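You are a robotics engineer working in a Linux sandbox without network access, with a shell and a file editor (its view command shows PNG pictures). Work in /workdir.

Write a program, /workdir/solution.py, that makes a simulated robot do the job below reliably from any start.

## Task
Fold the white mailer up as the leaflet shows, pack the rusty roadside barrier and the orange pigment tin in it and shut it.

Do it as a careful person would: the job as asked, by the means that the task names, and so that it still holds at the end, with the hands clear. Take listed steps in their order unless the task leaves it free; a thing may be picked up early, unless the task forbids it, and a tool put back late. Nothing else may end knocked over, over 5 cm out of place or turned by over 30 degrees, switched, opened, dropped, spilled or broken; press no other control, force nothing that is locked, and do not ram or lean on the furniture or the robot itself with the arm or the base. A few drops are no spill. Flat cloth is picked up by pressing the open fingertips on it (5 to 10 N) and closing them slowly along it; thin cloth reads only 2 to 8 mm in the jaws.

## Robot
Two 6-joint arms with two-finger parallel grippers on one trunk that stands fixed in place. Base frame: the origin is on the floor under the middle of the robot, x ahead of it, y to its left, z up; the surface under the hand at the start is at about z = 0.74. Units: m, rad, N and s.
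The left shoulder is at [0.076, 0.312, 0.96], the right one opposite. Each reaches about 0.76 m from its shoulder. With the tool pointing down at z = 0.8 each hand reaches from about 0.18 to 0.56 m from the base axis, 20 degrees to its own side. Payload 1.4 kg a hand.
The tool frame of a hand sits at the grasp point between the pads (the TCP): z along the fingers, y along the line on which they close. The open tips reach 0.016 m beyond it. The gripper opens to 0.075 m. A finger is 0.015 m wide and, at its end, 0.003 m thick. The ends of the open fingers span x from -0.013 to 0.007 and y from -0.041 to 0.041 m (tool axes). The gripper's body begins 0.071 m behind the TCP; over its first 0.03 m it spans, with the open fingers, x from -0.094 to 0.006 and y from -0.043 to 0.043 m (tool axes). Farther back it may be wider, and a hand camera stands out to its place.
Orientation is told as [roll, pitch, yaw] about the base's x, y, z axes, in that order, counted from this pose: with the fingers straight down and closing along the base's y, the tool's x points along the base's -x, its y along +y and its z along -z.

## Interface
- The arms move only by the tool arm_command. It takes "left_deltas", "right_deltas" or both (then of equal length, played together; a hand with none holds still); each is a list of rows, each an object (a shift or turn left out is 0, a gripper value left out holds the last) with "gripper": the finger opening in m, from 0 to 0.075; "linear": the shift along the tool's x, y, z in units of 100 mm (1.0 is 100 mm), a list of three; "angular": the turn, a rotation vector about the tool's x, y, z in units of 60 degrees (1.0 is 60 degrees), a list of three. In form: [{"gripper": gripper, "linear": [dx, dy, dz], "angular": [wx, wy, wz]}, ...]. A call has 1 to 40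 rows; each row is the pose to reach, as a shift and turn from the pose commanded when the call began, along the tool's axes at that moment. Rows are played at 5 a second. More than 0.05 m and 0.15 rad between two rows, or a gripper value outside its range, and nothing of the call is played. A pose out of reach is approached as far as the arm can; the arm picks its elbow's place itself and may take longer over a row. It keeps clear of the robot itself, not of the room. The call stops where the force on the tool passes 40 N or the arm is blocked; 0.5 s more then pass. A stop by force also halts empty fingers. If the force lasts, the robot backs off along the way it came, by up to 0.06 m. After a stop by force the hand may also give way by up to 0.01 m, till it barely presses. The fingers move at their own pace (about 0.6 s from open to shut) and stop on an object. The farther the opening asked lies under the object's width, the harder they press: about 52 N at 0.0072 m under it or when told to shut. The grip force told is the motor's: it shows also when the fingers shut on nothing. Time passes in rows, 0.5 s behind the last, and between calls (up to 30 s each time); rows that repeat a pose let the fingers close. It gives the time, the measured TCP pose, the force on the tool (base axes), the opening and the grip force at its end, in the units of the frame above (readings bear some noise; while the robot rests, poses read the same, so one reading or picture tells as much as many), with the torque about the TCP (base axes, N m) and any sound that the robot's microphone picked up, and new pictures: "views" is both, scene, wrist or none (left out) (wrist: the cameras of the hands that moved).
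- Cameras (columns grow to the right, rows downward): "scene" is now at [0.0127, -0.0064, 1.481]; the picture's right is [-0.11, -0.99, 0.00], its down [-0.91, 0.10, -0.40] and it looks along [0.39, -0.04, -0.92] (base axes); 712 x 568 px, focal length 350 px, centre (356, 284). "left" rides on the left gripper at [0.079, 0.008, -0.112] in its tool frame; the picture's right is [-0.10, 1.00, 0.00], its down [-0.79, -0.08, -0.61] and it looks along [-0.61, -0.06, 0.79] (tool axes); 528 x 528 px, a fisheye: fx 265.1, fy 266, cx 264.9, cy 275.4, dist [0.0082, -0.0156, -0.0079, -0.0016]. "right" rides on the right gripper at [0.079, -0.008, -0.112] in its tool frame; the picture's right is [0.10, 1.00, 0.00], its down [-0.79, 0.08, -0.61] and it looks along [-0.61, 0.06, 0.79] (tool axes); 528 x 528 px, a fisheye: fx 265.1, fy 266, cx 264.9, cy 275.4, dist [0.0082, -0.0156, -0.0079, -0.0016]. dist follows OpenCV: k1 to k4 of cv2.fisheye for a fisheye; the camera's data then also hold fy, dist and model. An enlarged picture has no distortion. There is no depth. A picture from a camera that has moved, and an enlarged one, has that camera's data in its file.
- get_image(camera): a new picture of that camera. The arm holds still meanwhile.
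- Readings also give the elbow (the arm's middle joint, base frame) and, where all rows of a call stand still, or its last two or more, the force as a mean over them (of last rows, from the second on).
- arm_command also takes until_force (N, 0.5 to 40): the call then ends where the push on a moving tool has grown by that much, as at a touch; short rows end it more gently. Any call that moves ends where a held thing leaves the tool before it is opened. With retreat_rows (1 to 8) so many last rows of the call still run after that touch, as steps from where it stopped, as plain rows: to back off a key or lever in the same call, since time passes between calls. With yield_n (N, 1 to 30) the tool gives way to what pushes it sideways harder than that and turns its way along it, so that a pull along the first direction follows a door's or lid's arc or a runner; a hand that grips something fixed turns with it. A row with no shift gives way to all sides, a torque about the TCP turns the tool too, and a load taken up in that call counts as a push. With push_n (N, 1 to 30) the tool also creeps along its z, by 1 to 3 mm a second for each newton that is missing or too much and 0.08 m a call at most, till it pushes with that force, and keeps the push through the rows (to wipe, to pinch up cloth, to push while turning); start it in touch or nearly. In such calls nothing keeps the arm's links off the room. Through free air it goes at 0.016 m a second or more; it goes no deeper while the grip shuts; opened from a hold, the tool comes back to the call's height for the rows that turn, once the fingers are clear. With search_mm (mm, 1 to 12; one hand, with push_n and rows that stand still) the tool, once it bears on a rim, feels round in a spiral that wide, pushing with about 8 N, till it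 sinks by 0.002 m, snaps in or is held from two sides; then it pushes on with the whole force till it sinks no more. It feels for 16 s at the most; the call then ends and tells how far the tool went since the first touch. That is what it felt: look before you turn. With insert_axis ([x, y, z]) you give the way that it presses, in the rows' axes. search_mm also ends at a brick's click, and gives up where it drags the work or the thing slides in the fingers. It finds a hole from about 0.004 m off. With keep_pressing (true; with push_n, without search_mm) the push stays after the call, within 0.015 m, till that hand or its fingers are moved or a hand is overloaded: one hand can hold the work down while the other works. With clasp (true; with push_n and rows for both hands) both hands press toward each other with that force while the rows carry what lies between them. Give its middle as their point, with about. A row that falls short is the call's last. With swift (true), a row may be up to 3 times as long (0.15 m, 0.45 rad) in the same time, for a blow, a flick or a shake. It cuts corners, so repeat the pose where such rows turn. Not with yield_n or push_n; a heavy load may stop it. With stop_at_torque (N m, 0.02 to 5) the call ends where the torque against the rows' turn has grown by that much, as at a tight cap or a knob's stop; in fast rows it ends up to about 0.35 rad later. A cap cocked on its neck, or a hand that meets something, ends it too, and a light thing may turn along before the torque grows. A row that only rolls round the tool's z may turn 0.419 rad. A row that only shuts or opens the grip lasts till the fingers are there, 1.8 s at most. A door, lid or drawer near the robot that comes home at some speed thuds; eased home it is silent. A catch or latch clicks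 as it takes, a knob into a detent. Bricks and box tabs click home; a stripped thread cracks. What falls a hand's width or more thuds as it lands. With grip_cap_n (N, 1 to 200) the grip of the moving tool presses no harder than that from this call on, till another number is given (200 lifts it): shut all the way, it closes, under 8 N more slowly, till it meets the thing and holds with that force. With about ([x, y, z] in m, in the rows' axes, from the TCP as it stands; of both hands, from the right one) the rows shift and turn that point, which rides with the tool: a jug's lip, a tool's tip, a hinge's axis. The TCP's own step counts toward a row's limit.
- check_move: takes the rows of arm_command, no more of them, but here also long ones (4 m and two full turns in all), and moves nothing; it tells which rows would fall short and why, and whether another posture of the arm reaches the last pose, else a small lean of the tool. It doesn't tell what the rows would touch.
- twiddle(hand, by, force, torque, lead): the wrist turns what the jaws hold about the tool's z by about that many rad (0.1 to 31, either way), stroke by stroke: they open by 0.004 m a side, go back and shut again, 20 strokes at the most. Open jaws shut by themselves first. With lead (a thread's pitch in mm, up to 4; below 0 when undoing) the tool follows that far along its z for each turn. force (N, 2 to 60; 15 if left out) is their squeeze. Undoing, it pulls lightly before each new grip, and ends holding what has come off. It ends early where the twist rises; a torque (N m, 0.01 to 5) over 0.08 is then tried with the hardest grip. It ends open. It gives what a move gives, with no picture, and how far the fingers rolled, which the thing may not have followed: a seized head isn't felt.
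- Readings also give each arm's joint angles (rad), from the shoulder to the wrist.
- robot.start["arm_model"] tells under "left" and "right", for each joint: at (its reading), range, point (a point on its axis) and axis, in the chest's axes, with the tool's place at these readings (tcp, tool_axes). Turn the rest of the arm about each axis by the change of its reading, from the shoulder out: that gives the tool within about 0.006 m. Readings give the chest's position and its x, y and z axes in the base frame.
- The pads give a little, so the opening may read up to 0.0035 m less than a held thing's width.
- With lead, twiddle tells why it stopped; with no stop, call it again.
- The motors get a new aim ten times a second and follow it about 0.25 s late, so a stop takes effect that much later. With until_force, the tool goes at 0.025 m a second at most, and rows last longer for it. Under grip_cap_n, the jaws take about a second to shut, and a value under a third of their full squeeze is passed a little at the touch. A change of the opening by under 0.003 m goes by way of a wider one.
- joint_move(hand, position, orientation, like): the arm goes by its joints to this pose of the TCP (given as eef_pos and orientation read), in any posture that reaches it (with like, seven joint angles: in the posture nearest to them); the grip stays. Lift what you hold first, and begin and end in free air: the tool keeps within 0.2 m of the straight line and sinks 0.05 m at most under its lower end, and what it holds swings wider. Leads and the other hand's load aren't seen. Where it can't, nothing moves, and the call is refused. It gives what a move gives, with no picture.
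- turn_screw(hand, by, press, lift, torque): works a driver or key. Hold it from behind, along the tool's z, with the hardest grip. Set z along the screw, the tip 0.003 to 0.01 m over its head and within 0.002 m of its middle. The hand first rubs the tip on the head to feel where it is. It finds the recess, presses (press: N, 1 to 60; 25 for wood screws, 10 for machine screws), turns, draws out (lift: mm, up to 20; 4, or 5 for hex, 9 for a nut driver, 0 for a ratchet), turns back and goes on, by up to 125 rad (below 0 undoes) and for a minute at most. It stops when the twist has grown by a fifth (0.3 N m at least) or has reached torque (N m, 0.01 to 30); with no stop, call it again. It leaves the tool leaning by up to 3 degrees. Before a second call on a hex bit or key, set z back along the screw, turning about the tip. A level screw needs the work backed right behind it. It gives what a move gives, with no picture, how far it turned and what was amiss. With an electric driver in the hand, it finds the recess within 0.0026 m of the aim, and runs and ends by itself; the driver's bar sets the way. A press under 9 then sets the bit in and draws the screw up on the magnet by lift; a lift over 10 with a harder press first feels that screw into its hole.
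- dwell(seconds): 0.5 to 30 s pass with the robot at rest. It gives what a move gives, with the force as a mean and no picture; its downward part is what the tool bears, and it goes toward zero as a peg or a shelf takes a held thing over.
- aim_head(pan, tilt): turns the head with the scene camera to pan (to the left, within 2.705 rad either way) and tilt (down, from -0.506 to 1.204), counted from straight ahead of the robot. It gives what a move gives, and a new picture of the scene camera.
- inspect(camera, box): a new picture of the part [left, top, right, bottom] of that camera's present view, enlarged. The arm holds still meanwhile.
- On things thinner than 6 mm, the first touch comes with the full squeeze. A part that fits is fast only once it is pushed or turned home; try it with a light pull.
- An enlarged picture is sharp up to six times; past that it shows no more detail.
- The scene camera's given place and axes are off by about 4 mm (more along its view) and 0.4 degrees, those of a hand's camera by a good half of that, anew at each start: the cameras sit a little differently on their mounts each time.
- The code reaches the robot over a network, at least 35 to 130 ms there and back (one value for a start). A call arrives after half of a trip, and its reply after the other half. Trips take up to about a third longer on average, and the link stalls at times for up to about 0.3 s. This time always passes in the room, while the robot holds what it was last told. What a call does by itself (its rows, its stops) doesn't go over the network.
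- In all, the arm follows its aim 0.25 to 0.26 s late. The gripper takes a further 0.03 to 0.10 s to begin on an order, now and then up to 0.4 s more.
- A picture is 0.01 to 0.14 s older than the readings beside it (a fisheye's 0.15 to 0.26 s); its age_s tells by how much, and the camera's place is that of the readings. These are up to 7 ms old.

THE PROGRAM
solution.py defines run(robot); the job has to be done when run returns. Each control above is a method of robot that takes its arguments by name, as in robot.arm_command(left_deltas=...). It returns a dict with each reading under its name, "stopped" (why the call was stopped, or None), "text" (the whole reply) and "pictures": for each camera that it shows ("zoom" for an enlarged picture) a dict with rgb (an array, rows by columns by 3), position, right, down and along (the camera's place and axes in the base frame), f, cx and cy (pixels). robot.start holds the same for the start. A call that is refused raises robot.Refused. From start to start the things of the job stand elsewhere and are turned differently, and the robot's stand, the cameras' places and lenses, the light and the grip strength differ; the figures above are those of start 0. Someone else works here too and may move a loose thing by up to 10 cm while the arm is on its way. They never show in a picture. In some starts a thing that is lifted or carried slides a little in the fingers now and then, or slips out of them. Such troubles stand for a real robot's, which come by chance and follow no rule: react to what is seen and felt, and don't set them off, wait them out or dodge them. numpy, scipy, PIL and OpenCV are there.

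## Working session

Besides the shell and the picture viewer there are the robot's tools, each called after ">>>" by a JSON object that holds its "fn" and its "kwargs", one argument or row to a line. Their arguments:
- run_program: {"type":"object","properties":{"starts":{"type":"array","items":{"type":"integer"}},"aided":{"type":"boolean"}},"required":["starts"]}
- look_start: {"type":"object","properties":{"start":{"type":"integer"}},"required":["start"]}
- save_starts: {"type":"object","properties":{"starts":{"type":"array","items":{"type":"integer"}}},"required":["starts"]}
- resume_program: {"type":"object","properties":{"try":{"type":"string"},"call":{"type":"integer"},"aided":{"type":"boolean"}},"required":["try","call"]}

Start 0 reads:
time: 0.0
left_eef_pos: [0.3187, 0.5319, 0.9514]
left_orientation: [0.014, 0.0, 0.003]
left_force: [-0.1, -0.2, -0.3]
left_wrist_torque: [0.03, 0.0, -0.01]
left_grip_width: 0.0751
left_finger_force: 0.1
left_joint angles: [-0.649, 0.419, 0.0, 1.429, 1.285, 1.583, -0.646]
left_elbow: [0.1609, 0.377, 1.2011]
right_eef_pos: [0.336, -0.5183, 0.9521]
right_orientation: [-0.014, -0.002, -0.004]
right_force: [-0.8, 1.2, 0.2]
right_wrist_torque: [0.0, 0.0, -0.01]
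right_grip_width: 0.0751
right_finger_force: 0.0
right_joint angles: [-0.593, 0.443, 0.0, 1.391, 1.299, 1.581, -0.592]
right_elbow: [0.17, -0.3751, 1.198]
chest position: [0.0, -0.0, 0.9599]
chest axes: [[1.0, 0.0, 0.0], [0.0, 1.0, 0.0], [0.0, 0.0, 1.0]]
head pan, tilt: [-0.11, 1.164]
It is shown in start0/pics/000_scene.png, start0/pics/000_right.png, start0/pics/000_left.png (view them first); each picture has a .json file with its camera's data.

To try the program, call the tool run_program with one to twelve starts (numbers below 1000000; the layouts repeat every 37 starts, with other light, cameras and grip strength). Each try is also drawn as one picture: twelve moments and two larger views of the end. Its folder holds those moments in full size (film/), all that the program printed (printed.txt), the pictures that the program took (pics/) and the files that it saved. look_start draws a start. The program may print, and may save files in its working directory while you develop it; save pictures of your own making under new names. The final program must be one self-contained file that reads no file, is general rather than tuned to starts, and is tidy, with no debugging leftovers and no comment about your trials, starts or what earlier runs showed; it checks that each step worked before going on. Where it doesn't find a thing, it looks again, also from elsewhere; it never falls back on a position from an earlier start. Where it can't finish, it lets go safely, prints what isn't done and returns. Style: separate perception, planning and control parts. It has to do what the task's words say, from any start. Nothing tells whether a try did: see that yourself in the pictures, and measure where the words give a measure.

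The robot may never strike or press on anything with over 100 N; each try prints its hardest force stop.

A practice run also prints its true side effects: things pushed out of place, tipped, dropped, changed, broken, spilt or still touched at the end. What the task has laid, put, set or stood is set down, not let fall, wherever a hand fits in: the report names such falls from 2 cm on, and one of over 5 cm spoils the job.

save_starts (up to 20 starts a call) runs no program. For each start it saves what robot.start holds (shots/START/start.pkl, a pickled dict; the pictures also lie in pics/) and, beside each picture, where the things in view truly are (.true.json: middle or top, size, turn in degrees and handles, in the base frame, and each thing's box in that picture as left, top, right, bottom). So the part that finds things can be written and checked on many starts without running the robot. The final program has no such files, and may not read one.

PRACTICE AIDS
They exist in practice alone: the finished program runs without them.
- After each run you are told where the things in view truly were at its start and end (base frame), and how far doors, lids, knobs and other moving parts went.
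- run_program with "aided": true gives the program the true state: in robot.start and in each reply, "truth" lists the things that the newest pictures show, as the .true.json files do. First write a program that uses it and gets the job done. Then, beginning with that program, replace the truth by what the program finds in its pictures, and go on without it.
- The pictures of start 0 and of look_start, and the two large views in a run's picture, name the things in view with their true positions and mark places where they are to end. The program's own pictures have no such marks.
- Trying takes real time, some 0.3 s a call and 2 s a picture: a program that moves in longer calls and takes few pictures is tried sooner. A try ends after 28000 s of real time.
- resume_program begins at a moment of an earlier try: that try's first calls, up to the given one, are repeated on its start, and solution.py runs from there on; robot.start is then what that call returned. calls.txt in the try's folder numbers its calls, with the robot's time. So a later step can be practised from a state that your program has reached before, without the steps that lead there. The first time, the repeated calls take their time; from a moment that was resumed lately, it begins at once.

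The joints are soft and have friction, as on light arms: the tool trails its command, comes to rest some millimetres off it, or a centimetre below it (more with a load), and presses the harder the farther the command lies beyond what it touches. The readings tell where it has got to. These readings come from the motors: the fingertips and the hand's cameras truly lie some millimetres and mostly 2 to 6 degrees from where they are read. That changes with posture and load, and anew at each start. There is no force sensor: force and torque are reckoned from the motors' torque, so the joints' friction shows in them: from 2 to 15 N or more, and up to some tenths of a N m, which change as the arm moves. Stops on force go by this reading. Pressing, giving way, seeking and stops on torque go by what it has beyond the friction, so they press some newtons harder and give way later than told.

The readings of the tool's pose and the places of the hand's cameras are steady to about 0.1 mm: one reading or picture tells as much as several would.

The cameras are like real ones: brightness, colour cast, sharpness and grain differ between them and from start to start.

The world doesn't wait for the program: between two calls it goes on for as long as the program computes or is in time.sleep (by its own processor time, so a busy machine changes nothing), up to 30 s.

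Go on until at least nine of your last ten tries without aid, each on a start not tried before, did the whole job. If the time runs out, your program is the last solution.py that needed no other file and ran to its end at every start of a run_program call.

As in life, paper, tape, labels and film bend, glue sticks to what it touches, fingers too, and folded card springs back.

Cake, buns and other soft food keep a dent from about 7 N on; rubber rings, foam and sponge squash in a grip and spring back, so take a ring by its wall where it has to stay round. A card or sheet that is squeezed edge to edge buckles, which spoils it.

```bash
cd /workdir && ls -laR . | head -100 && cat start0/pics/*.json
```

```text
.:
total 16
drwxr-xr-x  4 agent agent 4096 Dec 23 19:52 .
drwxr-xr-x 22 root  root  4096 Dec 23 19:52 ..
drwxr-xr-x  2 agent agent 4096 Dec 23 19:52 pics
drwxr-xr-x  3 agent agent 4096 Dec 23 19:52 start0

./pics:
total 8
drwxr-xr-x 2 agent agent 4096 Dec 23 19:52 .
drwxr-xr-x 4 agent agent 4096 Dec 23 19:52 ..

./start0:
total 12
drwxr-xr-x 3 agent agent 4096 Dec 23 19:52 .
drwxr-xr-x 4 agent agent 4096 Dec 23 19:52 ..
drwxr-xr-x 2 agent agent 4096 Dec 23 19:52 pics

./start0/pics:
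total 1392
drwxr-xr-x 2 agent agent   4096 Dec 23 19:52 .
drwxr-xr-x 3 agent agent   4096 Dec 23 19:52 ..
-rw-r--r-- 1 agent agent    275 Jan  1  1970 000_left.json
-rw-r--r-- 1 agent agent 379838 Jan  1  1970 000_left.png
-rw-r--r-- 1 agent agent    278 Jan  1  1970 000_right.json
-rw-r--r-- 1 agent agent 349723 Jan  1  1970 000_right.png
-rw-r--r-- 1 agent agent    194 Jan  1  1970 000_scene.json
-rw-r--r-- 1 agent agent 667986 Jan  1  1970 000_scene.png
{"position": [0.2388, 0.5371, 1.0639], "right": [0.0945, 0.9954, 0.0148], "down": [0.7879, -0.0839, 0.61], "along": [0.6086, -0.0461, -0.7922], "f": 265.1, "cx": 264.9, "cy": 275.4, "fy": 266.0, "dist": [0.0082, -0.0156, -0.0079, -0.0016], "model": "fisheye", "age_s": 0.183}{"position": [0.2569, -0.5241, 1.0645], "right": [-0.0939, 0.9955, -0.0134], "down": [0.7869, 0.0824, 0.6115], "along": [0.6099, 0.0469, -0.7911], "f": 265.1, "cx": 264.9, "cy": 275.4, "fy": 266.0, "dist": [0.0082, -0.0156, -0.0079, -0.0016], "model": "fisheye", "age_s": 0.212}{"position": [0.0127, -0.0064, 1.481], "right": [-0.1089, -0.9941, 0.0], "down": [-0.9132, 0.1, -0.395], "along": [0.3927, -0.043, -0.9187], "f": 350.4, "cx": 356.0, "cy": 284.0, "age_s": 0.039}
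```

View /workdir/start0/pics/000_scene.png

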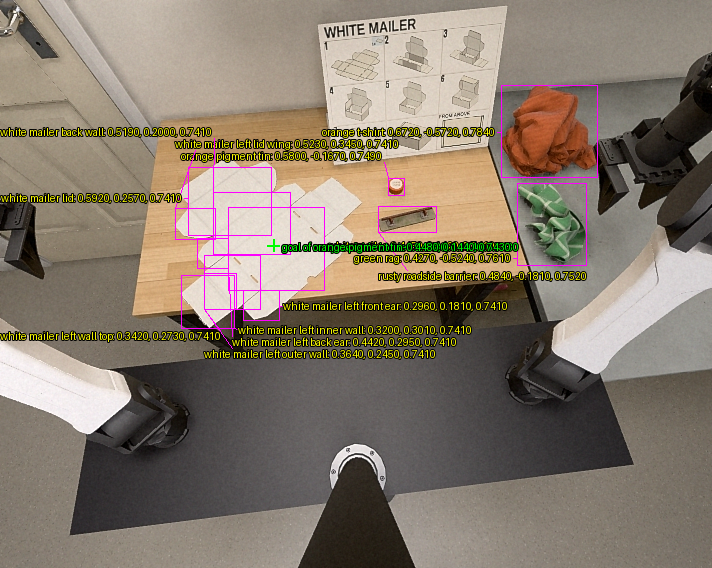

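View /workdir/start0/pics/000_right.png

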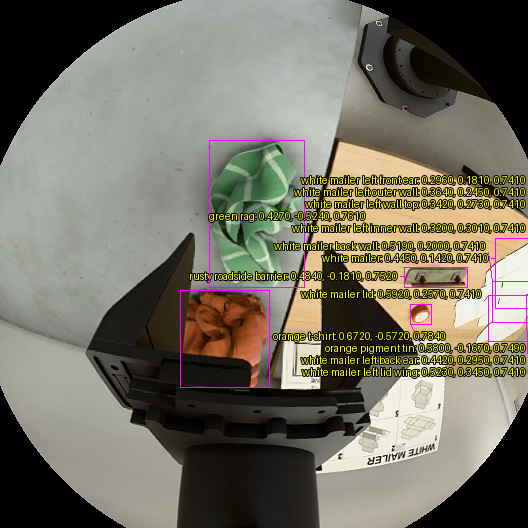

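View /workdir/start0/pics/000_left.png

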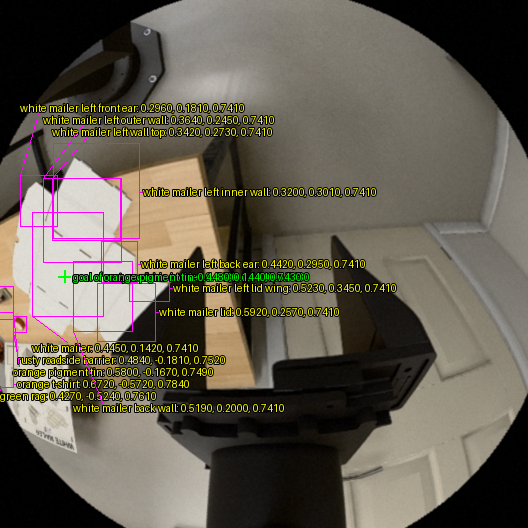

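>>> {"fn": "save_starts", "kwargs": {
  "starts": [0,1,2,3,4,5,6,7,8,9,10,11,12,13,14,15,16,17,18,19]
}}

```text
shots/0: start.pkl, pics/000_scene.true.json, pics/000_right.true.json, pics/000_left.true.json
shots/1: start.pkl, pics/000_scene.true.json, pics/000_right.true.json, pics/000_left.true.json
shots/2: start.pkl, pics/000_scene.true.json, pics/000_right.true.json, pics/000_left.true.json
shots/3: start.pkl, pics/000_scene.true.json, pics/000_right.true.json, pics/000_left.true.json
shots/4: start.pkl, pics/000_scene.true.json, pics/000_right.true.json, pics/000_left.true.json
shots/5: start.pkl, pics/000_scene.true.json, pics/000_right.true.json, pics/000_left.true.json
shots/6: start.pkl, pics/000_scene.true.json, pics/000_right.true.json, pics/000_left.true.json
shots/7: start.pkl, pics/000_scene.true.json, pics/000_right.true.json, pics/000_left.true.json
shots/8: start.pkl, pics/000_scene.true.json, pics/000_right.true.json, pics/000_left.true.json
shots/9: start.pkl, pics/000_scene.true.json, pics/000_right.true.json, pics/000_left.true.json
shots/10: start.pkl, pics/000_scene.true.json, pics/000_right.true.json, pics/000_left.true.json
shots/11: start.pkl, pics/000_scene.true.json, pics/000_right.true.json, pics/000_left.true.json
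shots/12: start.pkl, pics/000_scene.true.json, pics/000_right.true.json, pics/000_left.true.json
shots/13: start.pkl, pics/000_scene.true.json, pics/000_right.true.json, pics/000_left.true.json
shots/14: start.pkl, pics/000_scene.true.json, pics/000_right.true.json, pics/000_left.true.json
shots/15: start.pkl, pics/000_scene.true.json, pics/000_right.true.json, pics/000_left.true.json
shots/16: start.pkl, pics/000_scene.true.json, pics/000_right.true.json, pics/000_left.true.json
shots/17: start.pkl, pics/000_scene.true.json, pics/000_right.true.json, pics/000_left.true.json
shots/18: start.pkl, pics/000_scene.true.json, pics/000_right.true.json, pics/000_left.true.json
shots/19: start.pkl, pics/000_scene.true.json, pics/000_right.true.json, pics/000_left.true.json
```

```bash
cd /workdir && cat > solution.py <<'EOF'
import pickle
def run(robot):
    print({k:(v if k not in('pictures',) else list(v)) for k,v in robot.start.items()})
    r=robot.inspect(camera='scene', box=[310,0,510,165])
    print(r['text'])
    r=robot.inspect(camera='scene', box=[315,30,415,110])
    r=robot.inspect(camera='scene', box=[410,20,510,100])
    r=robot.inspect(camera='scene', box=[320,85,420,165])
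    r=robot.inspect(camera='scene', box=[410,80,510,160])
    r=robot.inspect(camera='scene', box=[160,150,380,340])
    r=robot.inspect(camera='scene', box=[360,160,460,245])
    print({k:(v if k!='rgb' else v.shape) for k,v in r['pictures']['zoom'].items()})
EOF
nproc; free -g; python3 -c "import cv2,scipy,numpy,sys;print(cv2.__version__,scipy.__version__,numpy.__version__,sys.version)"; pip list 2>/dev/null
```

```text
2
               total        used        free      shared  buff/cache   available
Mem:               3           0           3           0           0           3
Swap:              0           0           0
4.12.0 1.16.1 2.3.5 3.13.15 (main, Aug  5 2026, 12:25:43) [GCC 15.3.0]
```

>>> {"fn": "run_program", "kwargs": {
  "starts": [0],
  "aided": true
}}

```text
start 0: the program ran to its end; ended at 1 s after 7 calls; force stops 0; side effects: none; picture: runs/002_start0/film.png
truly, at the start (base frame, m): white mailer middle [0.445, 0.142, 0.741], turned -52.0 degrees; rusty roadside barrier middle [0.484, -0.181, 0.752], turned 99.0 degrees; white mailer inside top [0.448, 0.144, 0.743], turned -52.0 degrees; orange pigment tin middle [0.58, -0.167, 0.749], turned 85.0 degrees; green rag middle [0.427, -0.524, 0.761], its own corners [[0.432, -0.464, 0.742], [0.345, -0.499, 0.742], [0.502, -0.503, 0.764], [0.529, -0.512, 0.741]], 24% lying open; white mailer left inner wall middle [0.32, 0.301, 0.741], turned to 0.0 degrees (shut 90.0, open 0.0); white mailer left wall top middle [0.342, 0.273, 0.741], turned to 0.0 degrees (shut 90.0, open 0.0); white mailer left back ear middle [0.442, 0.295, 0.741], turned to 0.0 degrees (shut 90.0, open 0.0); white mailer left lid wing middle [0.523, 0.345, 0.741], turned to 0.0 degrees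 (shut 90.0, open 0.0); white mailer left outer wall middle [0.364, 0.245, 0.741], turned to 0.0 degrees (shut 90.0, open 0.0); orange t-shirt middle [0.672, -0.572, 0.784], its own corners (two of the hem, then the upper outer ends) [[0.578, -0.581, 0.743], [0.682, -0.553, 0.742], [0.591, -0.701, 0.752], [0.603, -0.513, 0.741]], the middle of its top edge [0.782, -0.605, 0.745], 12% lying open; white mailer left front ear middle [0.296, 0.181, 0.741], turned to -0.0 degrees (shut 90.0, open 0.0); white mailer lid middle [0.592, 0.257, 0.741], turned to -0.0 degrees (shut 90.0, open 0.0); white mailer back wall middle [0.519, 0.2, 0.741], turned to -0.0 degrees (shut 90.0, open 0.0)
truly, at the end (base frame, m): white mailer middle [0.445, 0.142, 0.741], turned -52.0 degrees; rusty roadside barrier middle [0.484, -0.181, 0.752], turned 99.0 degrees; white mailer inside top [0.448, 0.144, 0.743], turned -52.0 degrees; orange pigment tin middle [0.58, -0.167, 0.749], turned 85.0 degrees; green rag middle [0.427, -0.524, 0.761], its own corners [[0.432, -0.464, 0.742], [0.345, -0.499, 0.742], [0.502, -0.503, 0.764], [0.529, -0.512, 0.741]], 24% lying open; white mailer left inner wall middle [0.32, 0.301, 0.741], turned to 0.0 degrees (shut 90.0, open 0.0); white mailer left wall top middle [0.342, 0.273, 0.741], turned to 0.0 degrees (shut 90.0, open 0.0); white mailer left back ear middle [0.442, 0.295, 0.741], turned to 0.0 degrees (shut 90.0, open 0.0); white mailer left lid wing middle [0.523, 0.345, 0.741], turned to 0.0 degrees (shut 90.0, open 0.0); white mailer left outer wall middle [0.364, 0.245, 0.741], turned to 0.0 degrees (shut 90.0, open 0.0); orange t-shirt middle [0.672, -0.572, 0.784], its own corners (two of the hem, then the upper outer ends) [[0.578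, -0.581, 0.743], [0.682, -0.553, 0.742], [0.591, -0.701, 0.752], [0.603, -0.513, 0.741]], the middle of its top edge [0.782, -0.605, 0.745], 12% lying open; white mailer left front ear middle [0.296, 0.181, 0.741], turned to -0.0 degrees (shut 90.0, open 0.0); white mailer lid middle [0.592, 0.257, 0.741], turned to -0.0 degrees (shut 90.0, open 0.0); white mailer back wall middle [0.519, 0.2, 0.741], turned to -0.0 degrees (shut 90.0, open 0.0)
truly, parts that move: white mailer left inner wall turns from 90 (shut) to 0 (open) degrees: 0 at the start, 0 to 0 on the way, 0 at the end; white mailer left wall top turns from 90 (shut) to 0 (open) degrees: 0 at the start, 0 to 0 on the way, 0 at the end; white mailer left back ear turns from 90 (shut) to 0 (open) degrees: 0 at the start, 0 to 0 on the way, 0 at the end; white mailer left lid wing turns from 90 (shut) to 0 (open) degrees: 0 at the start, 0 to 0 on the way, 0 at the end; white mailer left outer wall turns from 90 (shut) to 0 (open) degrees: 0 at the start, 0 to 0 on the way, 0 at the end; white mailer left front ear turns from 90 (shut) to 0 (open) degrees: -0 at the start, -0 to -0 on the way, -0 at the end; white mailer lid turns from 90 (shut) to 0 (open) degrees: -0 at the start, -0 to -0 on the way, -0 at the end; white mailer back wall turns from 90 (shut) to 0 (open) degrees: -0 at the start, -0 to -0 on the way, -0 at the end
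5, 0.745]}, {'name': 'white mailer left front ear', 'centre': [0.296, 0.181, 0.741], 'handles': [[0.286, 0.2, 0.741]], 'moves': 'turns', 'axis': [0.79, 0.62, 0.0], 'pivot': [0.312, 0.158, 0.741], 'now': -0.0, 'shut_open': [90.0, 0.0]}, {'name': 'white mailer lid', 'centre': [0.592, 0.257, 0.741], 'moves': 'turns', 'axis': [0.62, -0.79, 0.0], 'pivot': [0.544, 0.22, 0.741], 'now': -0.0, 'shut_open': [90.0, 0.0]}, {'name': 'white mailer back wall', 'centre': [0.519, 0.2, 0.741], 'moves': 'turns', 'axis': [0.62, -0.79, 0.0], 'pivot': [0.493, 0.18, 0.741], 'now': -0.0, 'shut_open': [90.0, 0.0]}], 'pictures': ['scene', 'right', 'left'], 'arm_model': {'left': {'at': [-0.64909, 0.41818, 0.0, 1.4303, 1.28491, 1.58249, -0.64525], 'range': [[-2.58309, 3.01942], [-1.53589, 2.05949], [0.0, 0.0], [0.03491, 3.05433], [-1.53589, 1.53589], [0.03491, 3.10669], [-2.05949, 2.05949]], 'point': [[0.06, 0.3, -0.0409], [0.0759, 0.3121, 0.0], [0.0759, 0.3121, 0.0], [0.1614, 0.3769, 0.2413], [0.3622, 0.5292, 0.2318], [0.3941, 0.5535, 0.1581], [0.3626, 0.5301, 0.1225]], 'axis': [[0.0, 0.0, -1.0], [-0.6044, 0.7967, 0.0], [0.0, 0.0, 0.0], [-0.6044, 0.7967, 0.0], [-0.6044, 0.7967, 0.0], [0.7967, 0.6044, 0.0083], [0.0004, -0.0143, 0.9999]], 'slides': [False, False, False, False, False, False, False], 'tcp': [0.3186, 0.5318, -0.0085], 'tool_axes': [[-1.0, -0.0039, 0.0004], [-0.0039, 0.9999, 0.0143], [-0.0004, 0.0143, -0.9999]]}, 'right': {'at': [-0.59428, 0.44349, 0.0, 1.3912, 1.29783, 1.58197, -0.59149], 'range': [[-2.58309, 3.01942], [-1.53589, 2.05949], [0.0, 0.0], [0.03491, 3.05433], [-1.53589, 1.53589], [0.03491, 3.10669], [-2.05949, 2.05949]], 'point': [[0.06, -0.3, -0.0409], [0.0766, -0.3112, 0.0], [0.0766, -0.3112, 0.0], [0.1705, -0.3746, 0.2385], [0.3794, -0.5158, 0.2325], [0.4127, -0.5383, 0.1588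], [0.38, -0.5167, 0.1232]], 'axis': [[0.0, 0.0, 1.0], [0.5599, 0.8286, 0.0], [0.0, 0.0, 0.0], [0.5599, 0.8286, 0.0], [0.5599, 0.8286, 0.0], [-0.8286, 0.5598, -0.009], [0.0012, -0.0143, -0.9999]], 'slides': [False, False, False, False, False, False, False], 'tcp': [0.3361, -0.5184, -0.0079], 'tool_axes': [[-1.0, 0.0028, -0.0012], [0.0028, 0.9999, -0.0143], [0.0012, -0.0143, -0.9999]]}}}
3.44 times; it has an f, cx and cy of its own
{'position': array([ 0.0127, -0.0064,  1.481 ]), 'right': array([-0.1089, -0.9941,  0.    ]), 'down': array([-0.9132,  0.1   , -0.395 ]), 'along': array([ 0.3927, -0.043 , -0.9187]), 'f': 2341.5, 'cx': -4.8, 'cy': 828.6, 'age_s': 0.025, 'rgb': (568, 712, 3)}
```

```bash
cd /workdir && ls -R runs/002_start0 && cat runs/002_start0/printed.txt | head -c 7000; echo; cat shots/0/pics/000_scene.true.json
```

```text
runs/002_start0:
calls.txt
film
film.png
pics
printed.txt
solution.py

runs/002_start0/film:
00_0s.png
01_0s.png
02_0s.png
03_0s.png
04_0s.png
05_0s.png
06_1s.png
07_1s.png
08_1s.png
09_1s.png
10_1s.png
11_1s.png

runs/002_start0/pics:
000_left.json
000_left.png
000_right.json
000_right.png
000_scene.json
000_scene.png
001_zoom.json
001_zoom.png
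002_zoom.json
002_zoom.png
003_zoom.json
003_zoom.png
004_zoom.json
004_zoom.png
005_zoom.json
005_zoom.png
006_zoom.json
006_zoom.png
007_zoom.json
007_zoom.png
{'stopped': None, 'text': 'time: 0.0\nleft_eef_pos: [0.3187, 0.5319, 0.9514]\nleft_orientation: [0.014, 0.0, 0.003]\nleft_force: [-0.1, -0.2, -0.3]\nleft_wrist_torque: [0.03, 0.0, -0.01]\nleft_grip_width: 0.0751\nleft_finger_force: 0.1\nleft_joint angles: [-0.649, 0.419, 0.0, 1.429, 1.285, 1.583, -0.646]\nleft_elbow: [0.1609, 0.377, 1.2011]\nright_eef_pos: [0.336, -0.5183, 0.9521]\nright_orientation: [-0.014, -0.002, -0.004]\nright_force: [-0.8, 1.2, 0.2]\nright_wrist_torque: [0.0, 0.0, -0.01]\nright_grip_width: 0.0751\nright_finger_force: 0.0\nright_joint angles: [-0.593, 0.443, 0.0, 1.391, 1.299, 1.581, -0.592]\nright_elbow: [0.17, -0.3751, 1.198]\nchest position: [0.0, -0.0, 0.9599]\nchest axes: [[1.0, 0.0, 0.0], [0.0, 1.0, 0.0], [0.0, 0.0, 1.0]]\nhead pan, tilt: [-0.11, 1.164]', 'time': 0.0, 'left_eef_pos': [0.3187, 0.5319, 0.9514], 'left_orientation': [0.014, 0.0, 0.003], 'left_force': [-0.1, -0.2, -0.3], 'left_wrist_torque': [0.03, 0.0, -0.01], 'left_grip_width': 0.0751, 'left_finger_force': 0.1, 'left_joint angles': [-0.649, 0.419, 0.0, 1.429, 1.285, 1.583, -0.646], 'left_elbow': [0.1609, 0.377, 1.2011], 'right_eef_pos': [0.336, -0.5183, 0.9521], 'right_orientation': [-0.014, -0.002, -0.004], 'right_force': [-0.8, 1.2, 0.2], 'right_wrist_torque': [0.0, 0.0, -0.01], 'right_grip_width': 0.0751, 'right_finger_force': 0.0, 'right_joint angles': [-0.593, 0.443, 0.0, 1.391, 1.299, 1.581, -0.592], 'right_elbow': [0.17, -0.3751, 1.198], 'chest position': [0.0, -0.0, 0.9599], 'chest axes': [[1.0, 0.0, 0.0], [0.0, 1.0, 0.0], [0.0, 0.0, 1.0]], 'head pan, tilt': [-0.11, 1.164], 'truth': [{'name': 'white mailer', 'centre':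 [0.445, 0.142, 0.741], 'size': [0.196, 0.123, 0.003], 'yaw': -52.0, 'tilt': 0, 'foot_top_z': [0.74, 0.743]}, {'name': 'rusty roadside barrier', 'centre': [0.484, -0.181, 0.752], 'size': [0.144, 0.036, 0.024], 'yaw': 99.0, 'tilt': 0, 'foot_top_z': [0.74, 0.764]}, {'name': 'white mailer inside', 'top': [0.448, 0.144, 0.743], 'size': [0.152, 0.096], 'yaw': -52.0}, {'name': 'orange pigment tin', 'centre': [0.58, -0.167, 0.749], 'size': [0.041, 0.041, 0.019], 'yaw': 85.0, 'tilt': 0, 'foot_top_z': [0.74, 0.759]}, {'name': 'green rag', 'centre': [0.427, -0.524, 0.761], 'corners': [[0.318, -0.513, 0.762], [0.344, -0.563, 0.759], [0.534, -0.562, 0.757], [0.542, -0.481, 0.752]], 'top_z': 0.811, 'own_corners': [[0.432, -0.464, 0.742], [0.345, -0.499, 0.742], [0.502, -0.503, 0.764], [0.529, -0.512, 0.741]], 'lies_open': 0.24}, {'name': 'white mailer left inner wall', 'centre': [0.32, 0.301, 0.741], 'handles': [[0.305, 0.32, 0.741]], 'moves': 'turns', 'axis': [0.79, 0.62, 0.0], 'pivot': [0.34, 0.275, 0.741], 'now': 0.0, 'shut_open': [90.0, 0.0]}, {'name': 'white mailer left wall top', 'centre': [0.342, 0.273, 0.741], 'moves': 'turns', 'axis': [0.79, 0.62, 0.0], 'pivot': [0.344, 0.27, 0.741], 'now': 0.0, 'shut_open': [90.0, 0.0]}, {'name': 'white mailer left back ear', 'centre': [0.442, 0.295, 0.741], 'handles': [[0.425, 0.31, 0.741]], 'moves': 'turns', 'axis': [0.79, 0.62, 0.0], 'pivot': [0.461, 0.275, 0.741], 'now': 0.0, 'shut_open': [90.0, 0.0]}, {'name': 'white mailer left lid wing', 'centre': [0.523, 0.345, 0.741], 'handles': [[0.519, 0.371, 0.741]], 'moves': 'turns', 'axis': [0.79, 0.62, 0.0], 'pivot': [0.536, 0.324, 0.741], 'now': 0.0, 'shut_open': [90.0, 0.0]}, {'name': 'white mailer left outer wall', 'centre': [0.364, 0.245, 0.741], 'moves': 'turns', 'axis': [0.79, 0.62, 0.0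], 'pivot': [0.384, 0.219, 0.741], 'now': 0.0, 'shut_open': [90.0, 0.0]}, {'name': 'orange t-shirt', 'centre': [0.672, -0.572, 0.784], 'corners': [[0.581, -0.501, 0.743], [0.607, -0.72, 0.747], [0.756, -0.673, 0.742], [0.735, -0.497, 0.801]], 'top_z': 0.884, 'own_corners': [[0.578, -0.581, 0.743], [0.682, -0.553, 0.742], [0.591, -0.701, 0.752], [0.603, -0.513, 0.741]], 'lies_open': 0.12, 'neck': [0.782, -0.605, 0.745]}, {'name': 'white mailer left front ear', 'centre': [0.296, 0.181, 0.741], 'handles': [[0.286, 0.2, 0.741]], 'moves': 'turns', 'axis': [0.79, 0.62, 0.0], 'pivot': [0.312, 0.158, 0.741], 'now': -0.0, 'shut_open': [90.0, 0.0]}, {'name': 'white mailer lid', 'centre': [0.592, 0.257, 0.741], 'moves': 'turns', 'axis': [0.62, -0.79, 0.0], 'pivot': [0.544, 0.22, 0.741], 'now': -0.0, 'shut_open': [90.0, 0.0]}, {'name': 'white mailer back wall', 'centre': [0.519, 0.2, 0.741], 'moves': 'turns', 'axis': [0.62, -0.79, 0.0], 'pivot': [0.493, 0.18, 0.741], 'now': -0.0, 'shut_open': [90.0, 0.0]}], 'pictures': ['scene', 'right', 'left'], 'arm_model': {'left': {'at': [-0.64909, 0.41818, 0.0, 1.4303, 1.28491, 1.58249, -0.64525], 'range': [[-2.58309, 3.01942], [-1.53589, 2.05949], [0.0, 0.0], [0.03491, 3.05433], [-1.53589, 1.53589], [0.03491, 3.10669], [-2.05949, 2.05949]], 'point': [[0.06, 0.3, -0.0409], [0.0759, 0.3121, 0.0], [0.0759, 0.3121, 0.0], [0.1614, 0.3769, 0.2413], [0.3622, 0.5292, 0.2318], [0.3941, 0.5535, 0.1581], [0.3626, 0.5301, 0.1225]], 'axis': [[0.0, 0.0, -1.0], [-0.6044, 0.7967, 0.0], [0.0, 0.0, 0.0], [-0.6044, 0.7967, 0.0], [-0.6044, 0.7967, 0.0], [0.7967, 0.6044, 0.0083], [0.0004, -0.0143, 0.9999]], 'slides': [False, False, False, False, False, False, False], 'tcp': [0.3186, 0.5318, -0.0085], 'tool_axes': [[-1.0, -0.0039, 0.0004], [-0.0039, 0.9999, 0.0143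], [-0.0004, 0.0143, -0.9999]]}, 'right': {'at': [-0.59428, 0.44349, 0.0, 1.3912, 1.29783, 1.58197, -0.59149], 'range': [[-2.58309, 3.01942], [-1.53589, 2.05949], [0.0, 0.0], [0.03491, 3.05433], [-1.53589, 1.53589], [0.03491, 3.10669], [-2.05949, 2.05949]], 'point': [[0.06, -0.3, -0.0409], [0.0766, -0.3112, 0.0], [0.0766, -0.3112, 0.0], [0.1705, -0.3746, 0.2385], [0.3794, -0.5158, 0.2325], [0.4127, -0.5383, 0.1588], [0.38, -0.5167, 0.1232]], 'axis': [[0.0, 0.0, 1.0], [0.5599, 0.8286, 0.0], [0.0, 0.0, 0.0], [0.5599, 0.8286, 0.0], [0.5599, 0.8286, 0.0], [-0.8286, 0.5598, -0.009], [0.0012, -0.0143, -0.9999]], 'slides': [False, False, False, False, False, False, False], 'tcp': [0.3361, -0.5184, -0.0079], 'tool_axes': [[-1.0, 0.0028, -0.0012], [0.0028, 0.9999, -0.0143], [0.0012, -0.0143, -0.9999]]}}}
3.44 times; it has an f, cx and cy of its own
{'position': array([ 0.0127, -0.0064,  1.481 ]), 'right': array([-0.1089, -0.9941,  0.    ]), 'down': array([-0.9132,  0.1   , -0.395 ]), 'along': array([ 0.3927, -0.043 , -0.9187]), 'f': 2341.5, 'cx': -4.8, 'cy': 828.6, 'age_s': 0.025, 'rgb': (568, 712, 3)}

{"time_s": 0.0, "things": [{"name": "white mailer", "centre": [0.445, 0.142, 0.741], "size": [0.196, 0.123, 0.003], "yaw": -52.0, "tilt": 0, "foot_top_z": [0.74, 0.743], "box": [228, 207, 324, 290]}, {"name": "rusty roadside barrier", "centre": [0.484, -0.181, 0.752], "size": [0.144, 0.036, 0.024], "yaw": 99.0, "tilt": 0, "foot_top_z": [0.74, 0.764], "box": [378, 206, 436, 232]}, {"name": "white mailer inside", "top": [0.448, 0.144, 0.743], "size": [0.152, 0.096], "yaw": -52.0}, {"name": "orange pigment tin", "centre": [0.58, -0.167, 0.749], "size": [0.041, 0.041, 0.019], "yaw": 85.0, "tilt": 0, "foot_top_z": [0.74, 0.759], "box": [388, 178, 404, 195]}, {"name": "green rag", "centre":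 [0.427, -0.524, 0.761], "corners": [[0.318, -0.513, 0.762], [0.344, -0.563, 0.759], [0.534, -0.562, 0.757], [0.542, -0.481, 0.752]], "top_z": 0.811, "own_corners": [[0.432, -0.464, 0.742], [0.345, -0.499, 0.742], [0.502, -0.503, 0.764], [0.529, -0.512, 0.741]], "lies_open": 0.24, "box": [517, 183, 586, 265]}, {"name": "white mailer left inner wall", "centre": [0.32, 0.301, 0.741], "handles": [[0.305, 0.32, 0.741]], "moves": "turns", "axis": [0.79, 0.62, 0.0], "pivot": [0.34, 0.275, 0.741], "now": 0.0, "shut_open": [90.0, 0.0], "box": [181, 275, 234, 328]}, {"name": "white mailer left wall top", "centre": [0.342, 0.273, 0.741], "moves": "turns", "axis": [0.79, 0.62, 0.0], "pivot": [0.344, 0.27, 0.741], "now": 0.0, "shut_open": [90.0, 0.0], "box": [204, 273, 236, 309]}, {"name": "white mailer left back ear", "centre": [0.442, 0.295, 0.741], "handles": [[0.425, 0.31, 0.741]], "moves": "turns", "axis": [0.79, 0.62, 0.0], "pivot": [0.461, 0.275, 0.741], "now": 0.0, "shut_open": [90.0, 0.0], "box": [197, 238, 228, 268]}, {"name": "white mailer left lid wing", "centre": [0.523, 0.345, 0.741], "handles": [[0.519, 0.371, 0.741]], "moves": "turns", "axis": [0.79, 0.62, 0.0], "pivot": [0.536, 0.324, 0.741], "now": 0.0, "shut_open": [90.0, 0.0], "box": [175, 208, 215, 239]}, {"name": "white mailer left outer wall", "centre": [0.364, 0.245, 0.741], "moves": "turns", "axis": [0.79, 0.62, 0.0], "pivot": [0.384, 0.219, 0.741], "now": 0.0, "shut_open": [90.0, 0.0], "box": [204, 255, 260, 309]}, {"name": "orange t-shirt", "centre": [0.672, -0.572, 0.784], "corners": [[0.581, -0.501, 0.743], [0.607, -0.72, 0.747], [0.756, -0.673, 0.742], [0.735, -0.497, 0.801]], "top_z": 0.884, "own_corners": [[0.578, -0.581, 0.743], [0.682, -0.553, 0.742], [0.591, -0.701, 0.752], [0.603, -0.513, 0.741]],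 "lies_open": 0.12, "neck": [0.782, -0.605, 0.745], "box": [501, 85, 597, 177]}, {"name": "white mailer left front ear", "centre": [0.296, 0.181, 0.741], "handles": [[0.286, 0.2, 0.741]], "moves": "turns", "axis": [0.79, 0.62, 0.0], "pivot": [0.312, 0.158, 0.741], "now": -0.0, "shut_open": [90.0, 0.0], "box": [243, 290, 279, 320]}, {"name": "white mailer lid", "centre": [0.592, 0.257, 0.741], "moves": "turns", "axis": [0.62, -0.79, 0.0], "pivot": [0.544, 0.22, 0.741], "now": -0.0, "shut_open": [90.0, 0.0], "box": [188, 167, 271, 235]}, {"name": "white mailer back wall", "centre": [0.519, 0.2, 0.741], "moves": "turns", "axis": [0.62, -0.79, 0.0], "pivot": [0.493, 0.18, 0.741], "now": -0.0, "shut_open": [90.0, 0.0], "box": [213, 192, 290, 254]}]}
```

View /workdir/runs/002_start0/pics/001_zoom.png

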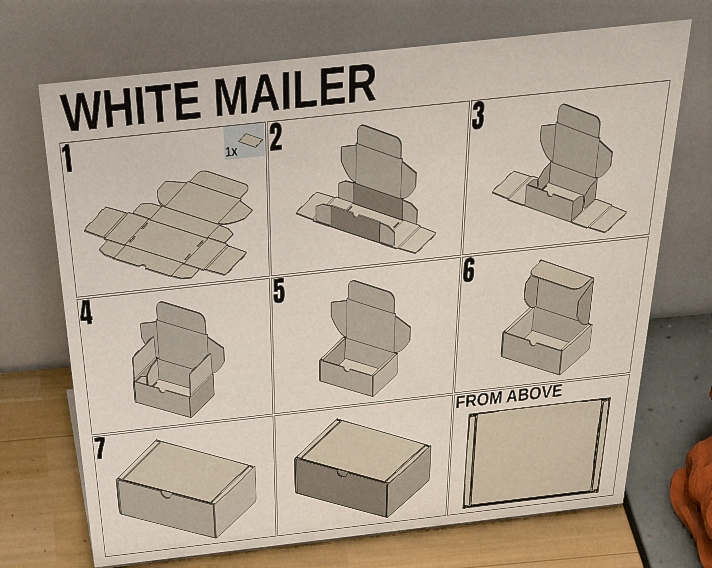

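View /workdir/runs/002_start0/pics/006_zoom.png

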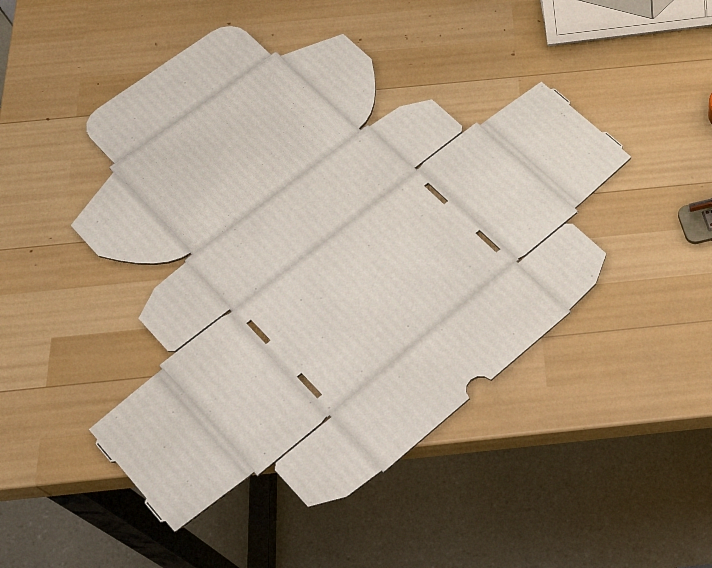

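View /workdir/runs/002_start0/pics/007_zoom.png

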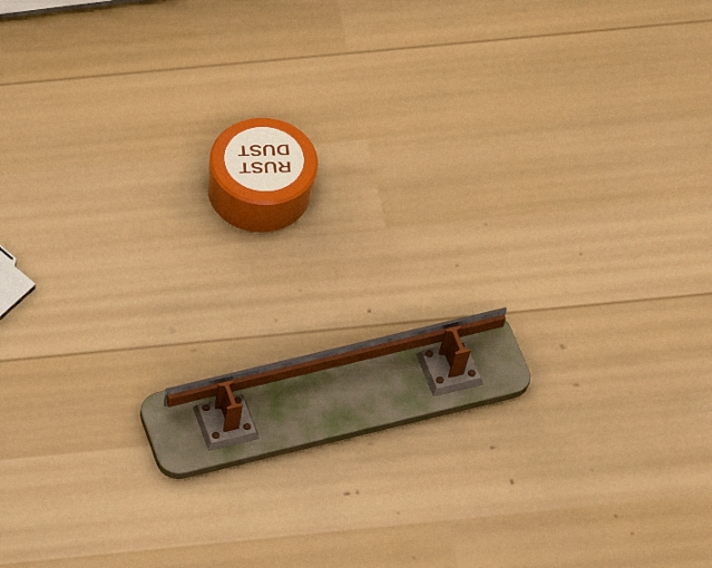

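View /workdir/runs/002_start0/film.png

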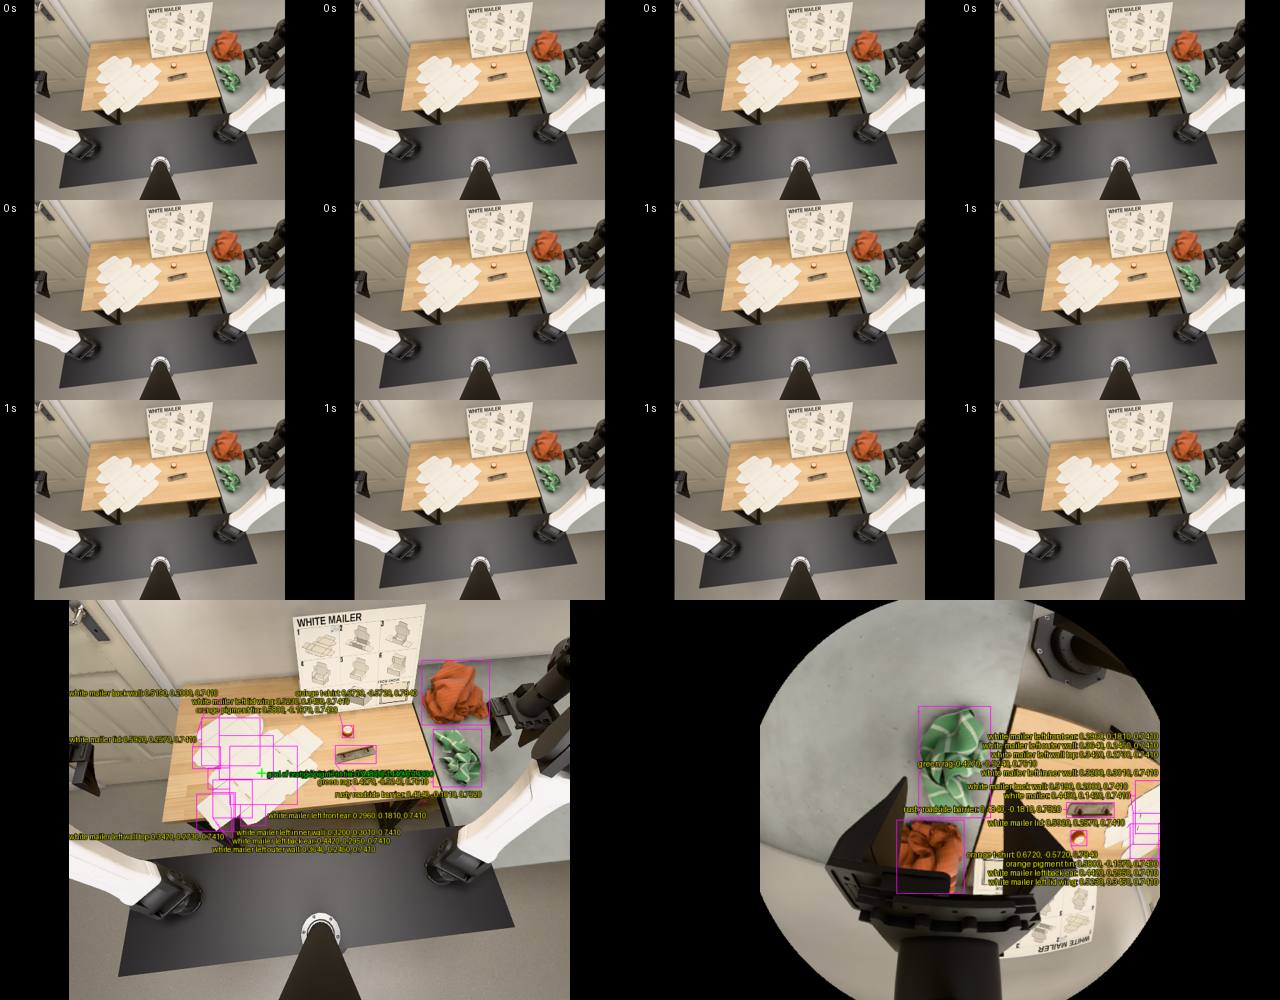

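```bash
cd /workdir && python3 -c "
from PIL import Image
ims=[Image.open(f'runs/002_start0/pics/00{i}_zoom.png') for i in (2,3,4,5)]
W,H=ims[0].size
print([i.size for i in ims])
M=Image.new('RGB',(W*2,H*2))
for k,im in enumerate(ims): M.paste(im,((k%2)*W,(k//2)*H))
M.save('pics/leaflet.png')
import pickle
ims=[]
for s in range(20):
    st=pickle.load(open(f'shots/{s}/start.pkl','rb'))
    ims.append(Image.fromarray(st['pictures']['scene']['rgb']).crop((60,0,660,400)))
for j in range(0,20,10):
  M=Image.new('RGB',(600*3,400*4))
  for k,im in enumerate(ims[j:j+10]): M.paste(im,((k%3)*600,(k//3)*400))
  M.save(f'pics/starts{j}.png')
"
python3 - <<'EOF'
import json
for s in range(20):
    t=json.load(open(f'/workdir/shots/{s}/pics/000_scene.true.json'))['things']
    print(s)
    for x in t:
        if 'size' in x: print('   ',x['name'],x.get('centre',x.get('top')),x['size'],x['yaw'])
EOF
```

```text
[(712, 568), (712, 568), (712, 568), (712, 568)]
0
    white mailer [0.445, 0.142, 0.741] [0.196, 0.123, 0.003] -52.0
    rusty roadside barrier [0.484, -0.181, 0.752] [0.144, 0.036, 0.024] 99.0
    white mailer inside [0.448, 0.144, 0.743] [0.152, 0.096] -52.0
    orange pigment tin [0.58, -0.167, 0.749] [0.041, 0.041, 0.019] 85.0
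1
    white mailer [0.375, 0.286, 0.741] [0.196, 0.123, 0.003] -114.0
    rusty roadside barrier [0.351, -0.204, 0.752] [0.144, 0.036, 0.024] 20.0
    white mailer inside [0.378, 0.284, 0.743] [0.152, 0.096] -114.0
    orange pigment tin [0.37, -0.098, 0.749] [0.041, 0.041, 0.019] 45.0
2
    white mailer [0.426, 0.18, 0.741] [0.196, 0.123, 0.003] -42.0
    rusty roadside barrier [0.4, -0.359, 0.752] [0.144, 0.036, 0.024] 166.0
    white mailer inside [0.429, 0.183, 0.743] [0.152, 0.096] -42.0
    orange pigment tin [0.401, -0.219, 0.749] [0.041, 0.041, 0.019] 87.0
    mailer leaflet [0.687, -0.216, 0.873] [0.42, 0.193, 0.265] -95.0
3
    white mailer [0.428, 0.152, 0.741] [0.196, 0.123, 0.003] -108.0
    rusty roadside barrier [0.419, -0.315, 0.752] [0.144, 0.036, 0.024] 75.0
    white mailer inside [0.431, 0.15, 0.743] [0.152, 0.096] -108.0
    orange pigment tin [0.334, -0.143, 0.749] [0.041, 0.041, 0.019] -110.0
4
    white mailer [0.443, 0.219, 0.741] [0.196, 0.123, 0.003] -69.0
    rusty roadside barrier [0.354, -0.042, 0.752] [0.144, 0.036, 0.024] 0.0
    white mailer inside [0.446, 0.221, 0.743] [0.152, 0.096] -69.0
    orange pigment tin [0.468, -0.136, 0.749] [0.041, 0.041, 0.019] 5.0
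5
    white mailer [0.345, 0.265, 0.741] [0.196, 0.123, 0.003] -104.0
    rusty roadside barrier [0.489, -0.217, 0.752] [0.144, 0.036, 0.024] -104.0
    white mailer inside [0.349, 0.264, 0.743] [0.152, 0.096] -104.0
    orange pigment tin [0.339, -0.026, 0.749] [0.041, 0.041, 0.019] 66.0
6
    white mailer [0.451, 0.191, 0.741] [0.196, 0.123, 0.003] 10.0
    rusty roadside barrier [0.282, -0.099, 0.752] [0.144, 0.036, 0.024] -91.0
    white mailer inside [0.45, 0.195, 0.743] [0.152, 0.096] 10.0
    orange pigment tin [0.309, -0.208, 0.749] [0.041, 0.041, 0.019] 5.0
7
    white mailer [0.291, 0.37, 0.741] [0.196, 0.123, 0.003] -86.0
    rusty roadside barrier [0.319, -0.105, 0.752] [0.144, 0.036, 0.024] -80.0
    white mailer inside [0.295, 0.37, 0.743] [0.152, 0.096] -86.0
    orange pigment tin [0.299, 0.043, 0.749] [0.041, 0.041, 0.019] -137.0
8
    white mailer [0.495, 0.218, 0.741] [0.196, 0.123, 0.003] -67.0
    rusty roadside barrier [0.538, -0.246, 0.752] [0.144, 0.036, 0.024] -146.0
    white mailer inside [0.499, 0.22, 0.743] [0.152, 0.096] -67.0
    orange pigment tin [0.52, -0.138, 0.749] [0.041, 0.041, 0.019] 31.0
9
    white mailer [0.442, 0.19, 0.741] [0.196, 0.123, 0.003] -72.0
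    rusty roadside barrier [0.436, -0.15, 0.752] [0.144, 0.036, 0.024] -73.0
    white mailer inside [0.446, 0.192, 0.743] [0.152, 0.096] -72.0
    orange pigment tin [0.528, -0.102, 0.749] [0.041, 0.041, 0.019] 3.0
10
    white mailer [0.409, 0.25, 0.741] [0.196, 0.123, 0.003] -101.0
    rusty roadside barrier [0.516, -0.159, 0.752] [0.144, 0.036, 0.024] 15.0
    white mailer inside [0.413, 0.249, 0.743] [0.152, 0.096] -101.0
    orange pigment tin [0.402, -0.072, 0.749] [0.041, 0.041, 0.019] -124.0
11
    white mailer [0.371, 0.141, 0.741] [0.196, 0.123, 0.003] -75.0
    rusty roadside barrier [0.49, -0.195, 0.752] [0.144, 0.036, 0.024] 19.0
    white mailer inside [0.375, 0.142, 0.743] [0.152, 0.096] -75.0
    orange pigment tin [0.356, -0.221, 0.749] [0.041, 0.041, 0.019] 87.0
12
    white mailer [0.371, -0.001, 0.741] [0.196, 0.123, 0.003] 53.0
    rusty roadside barrier [0.392, -0.348, 0.752] [0.144, 0.036, 0.024] -31.0
    white mailer inside [0.368, 0.002, 0.743] [0.152, 0.096] 53.0
    orange pigment tin [0.403, -0.234, 0.749] [0.041, 0.041, 0.019] -40.0
13
    white mailer [0.441, 0.172, 0.741] [0.196, 0.123, 0.003] -101.0
    rusty roadside barrier [0.369, -0.172, 0.752] [0.144, 0.036, 0.024] -16.0
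    white mailer inside [0.445, 0.171, 0.743] [0.152, 0.096] -101.0
    orange pigment tin [0.483, -0.286, 0.749] [0.041, 0.041, 0.019] -155.0
14
    white mailer [0.328, 0.166, 0.741] [0.196, 0.123, 0.003] 153.0
    rusty roadside barrier [0.235, -0.264, 0.752] [0.144, 0.036, 0.024] 66.0
    white mailer inside [0.326, 0.162, 0.743] [0.152, 0.096] 153.0
    orange pigment tin [0.419, -0.074, 0.749] [0.041, 0.041, 0.019] 154.0
15
    white mailer [0.456, 0.083, 0.741] [0.196, 0.123, 0.003] -43.0
    rusty roadside barrier [0.432, -0.237, 0.752] [0.144, 0.036, 0.024] 38.0
    white mailer inside [0.458, 0.086, 0.743] [0.152, 0.096] -43.0
    orange pigment tin [0.44, -0.342, 0.749] [0.041, 0.041, 0.019] -34.0
16
    white mailer [0.311, 0.281, 0.741] [0.196, 0.123, 0.003] -60.0
    rusty roadside barrier [0.243, -0.012, 0.752] [0.144, 0.036, 0.024] 108.0
    white mailer inside [0.315, 0.283, 0.743] [0.152, 0.096] -60.0
    orange pigment tin [0.484, 0.033, 0.749] [0.041, 0.041, 0.019] 150.0
17
    white mailer [0.458, 0.187, 0.741] [0.196, 0.123, 0.003] -72.0
    rusty roadside barrier [0.498, -0.148, 0.752] [0.144, 0.036, 0.024] -21.0
    white mailer inside [0.462, 0.188, 0.743] [0.152, 0.096] -72.0
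    orange pigment tin [0.359, -0.289, 0.749] [0.041, 0.041, 0.019] -114.0
18
    white mailer [0.394, 0.308, 0.741] [0.196, 0.123, 0.003] -105.0
    rusty roadside barrier [0.471, 0.024, 0.752] [0.144, 0.036, 0.024] 121.0
    white mailer inside [0.398, 0.307, 0.743] [0.152, 0.096] -105.0
    orange pigment tin [0.307, -0.074, 0.749] [0.041, 0.041, 0.019] 126.0
19
    white mailer [0.402, 0.359, 0.741] [0.196, 0.123, 0.003] -80.0
    rusty roadside barrier [0.413, -0.11, 0.752] [0.144, 0.036, 0.024] 3.0
    white mailer inside [0.406, 0.36, 0.743] [0.152, 0.096] -80.0
    orange pigment tin [0.528, 0.04, 0.749] [0.041, 0.041, 0.019] 7.0
```

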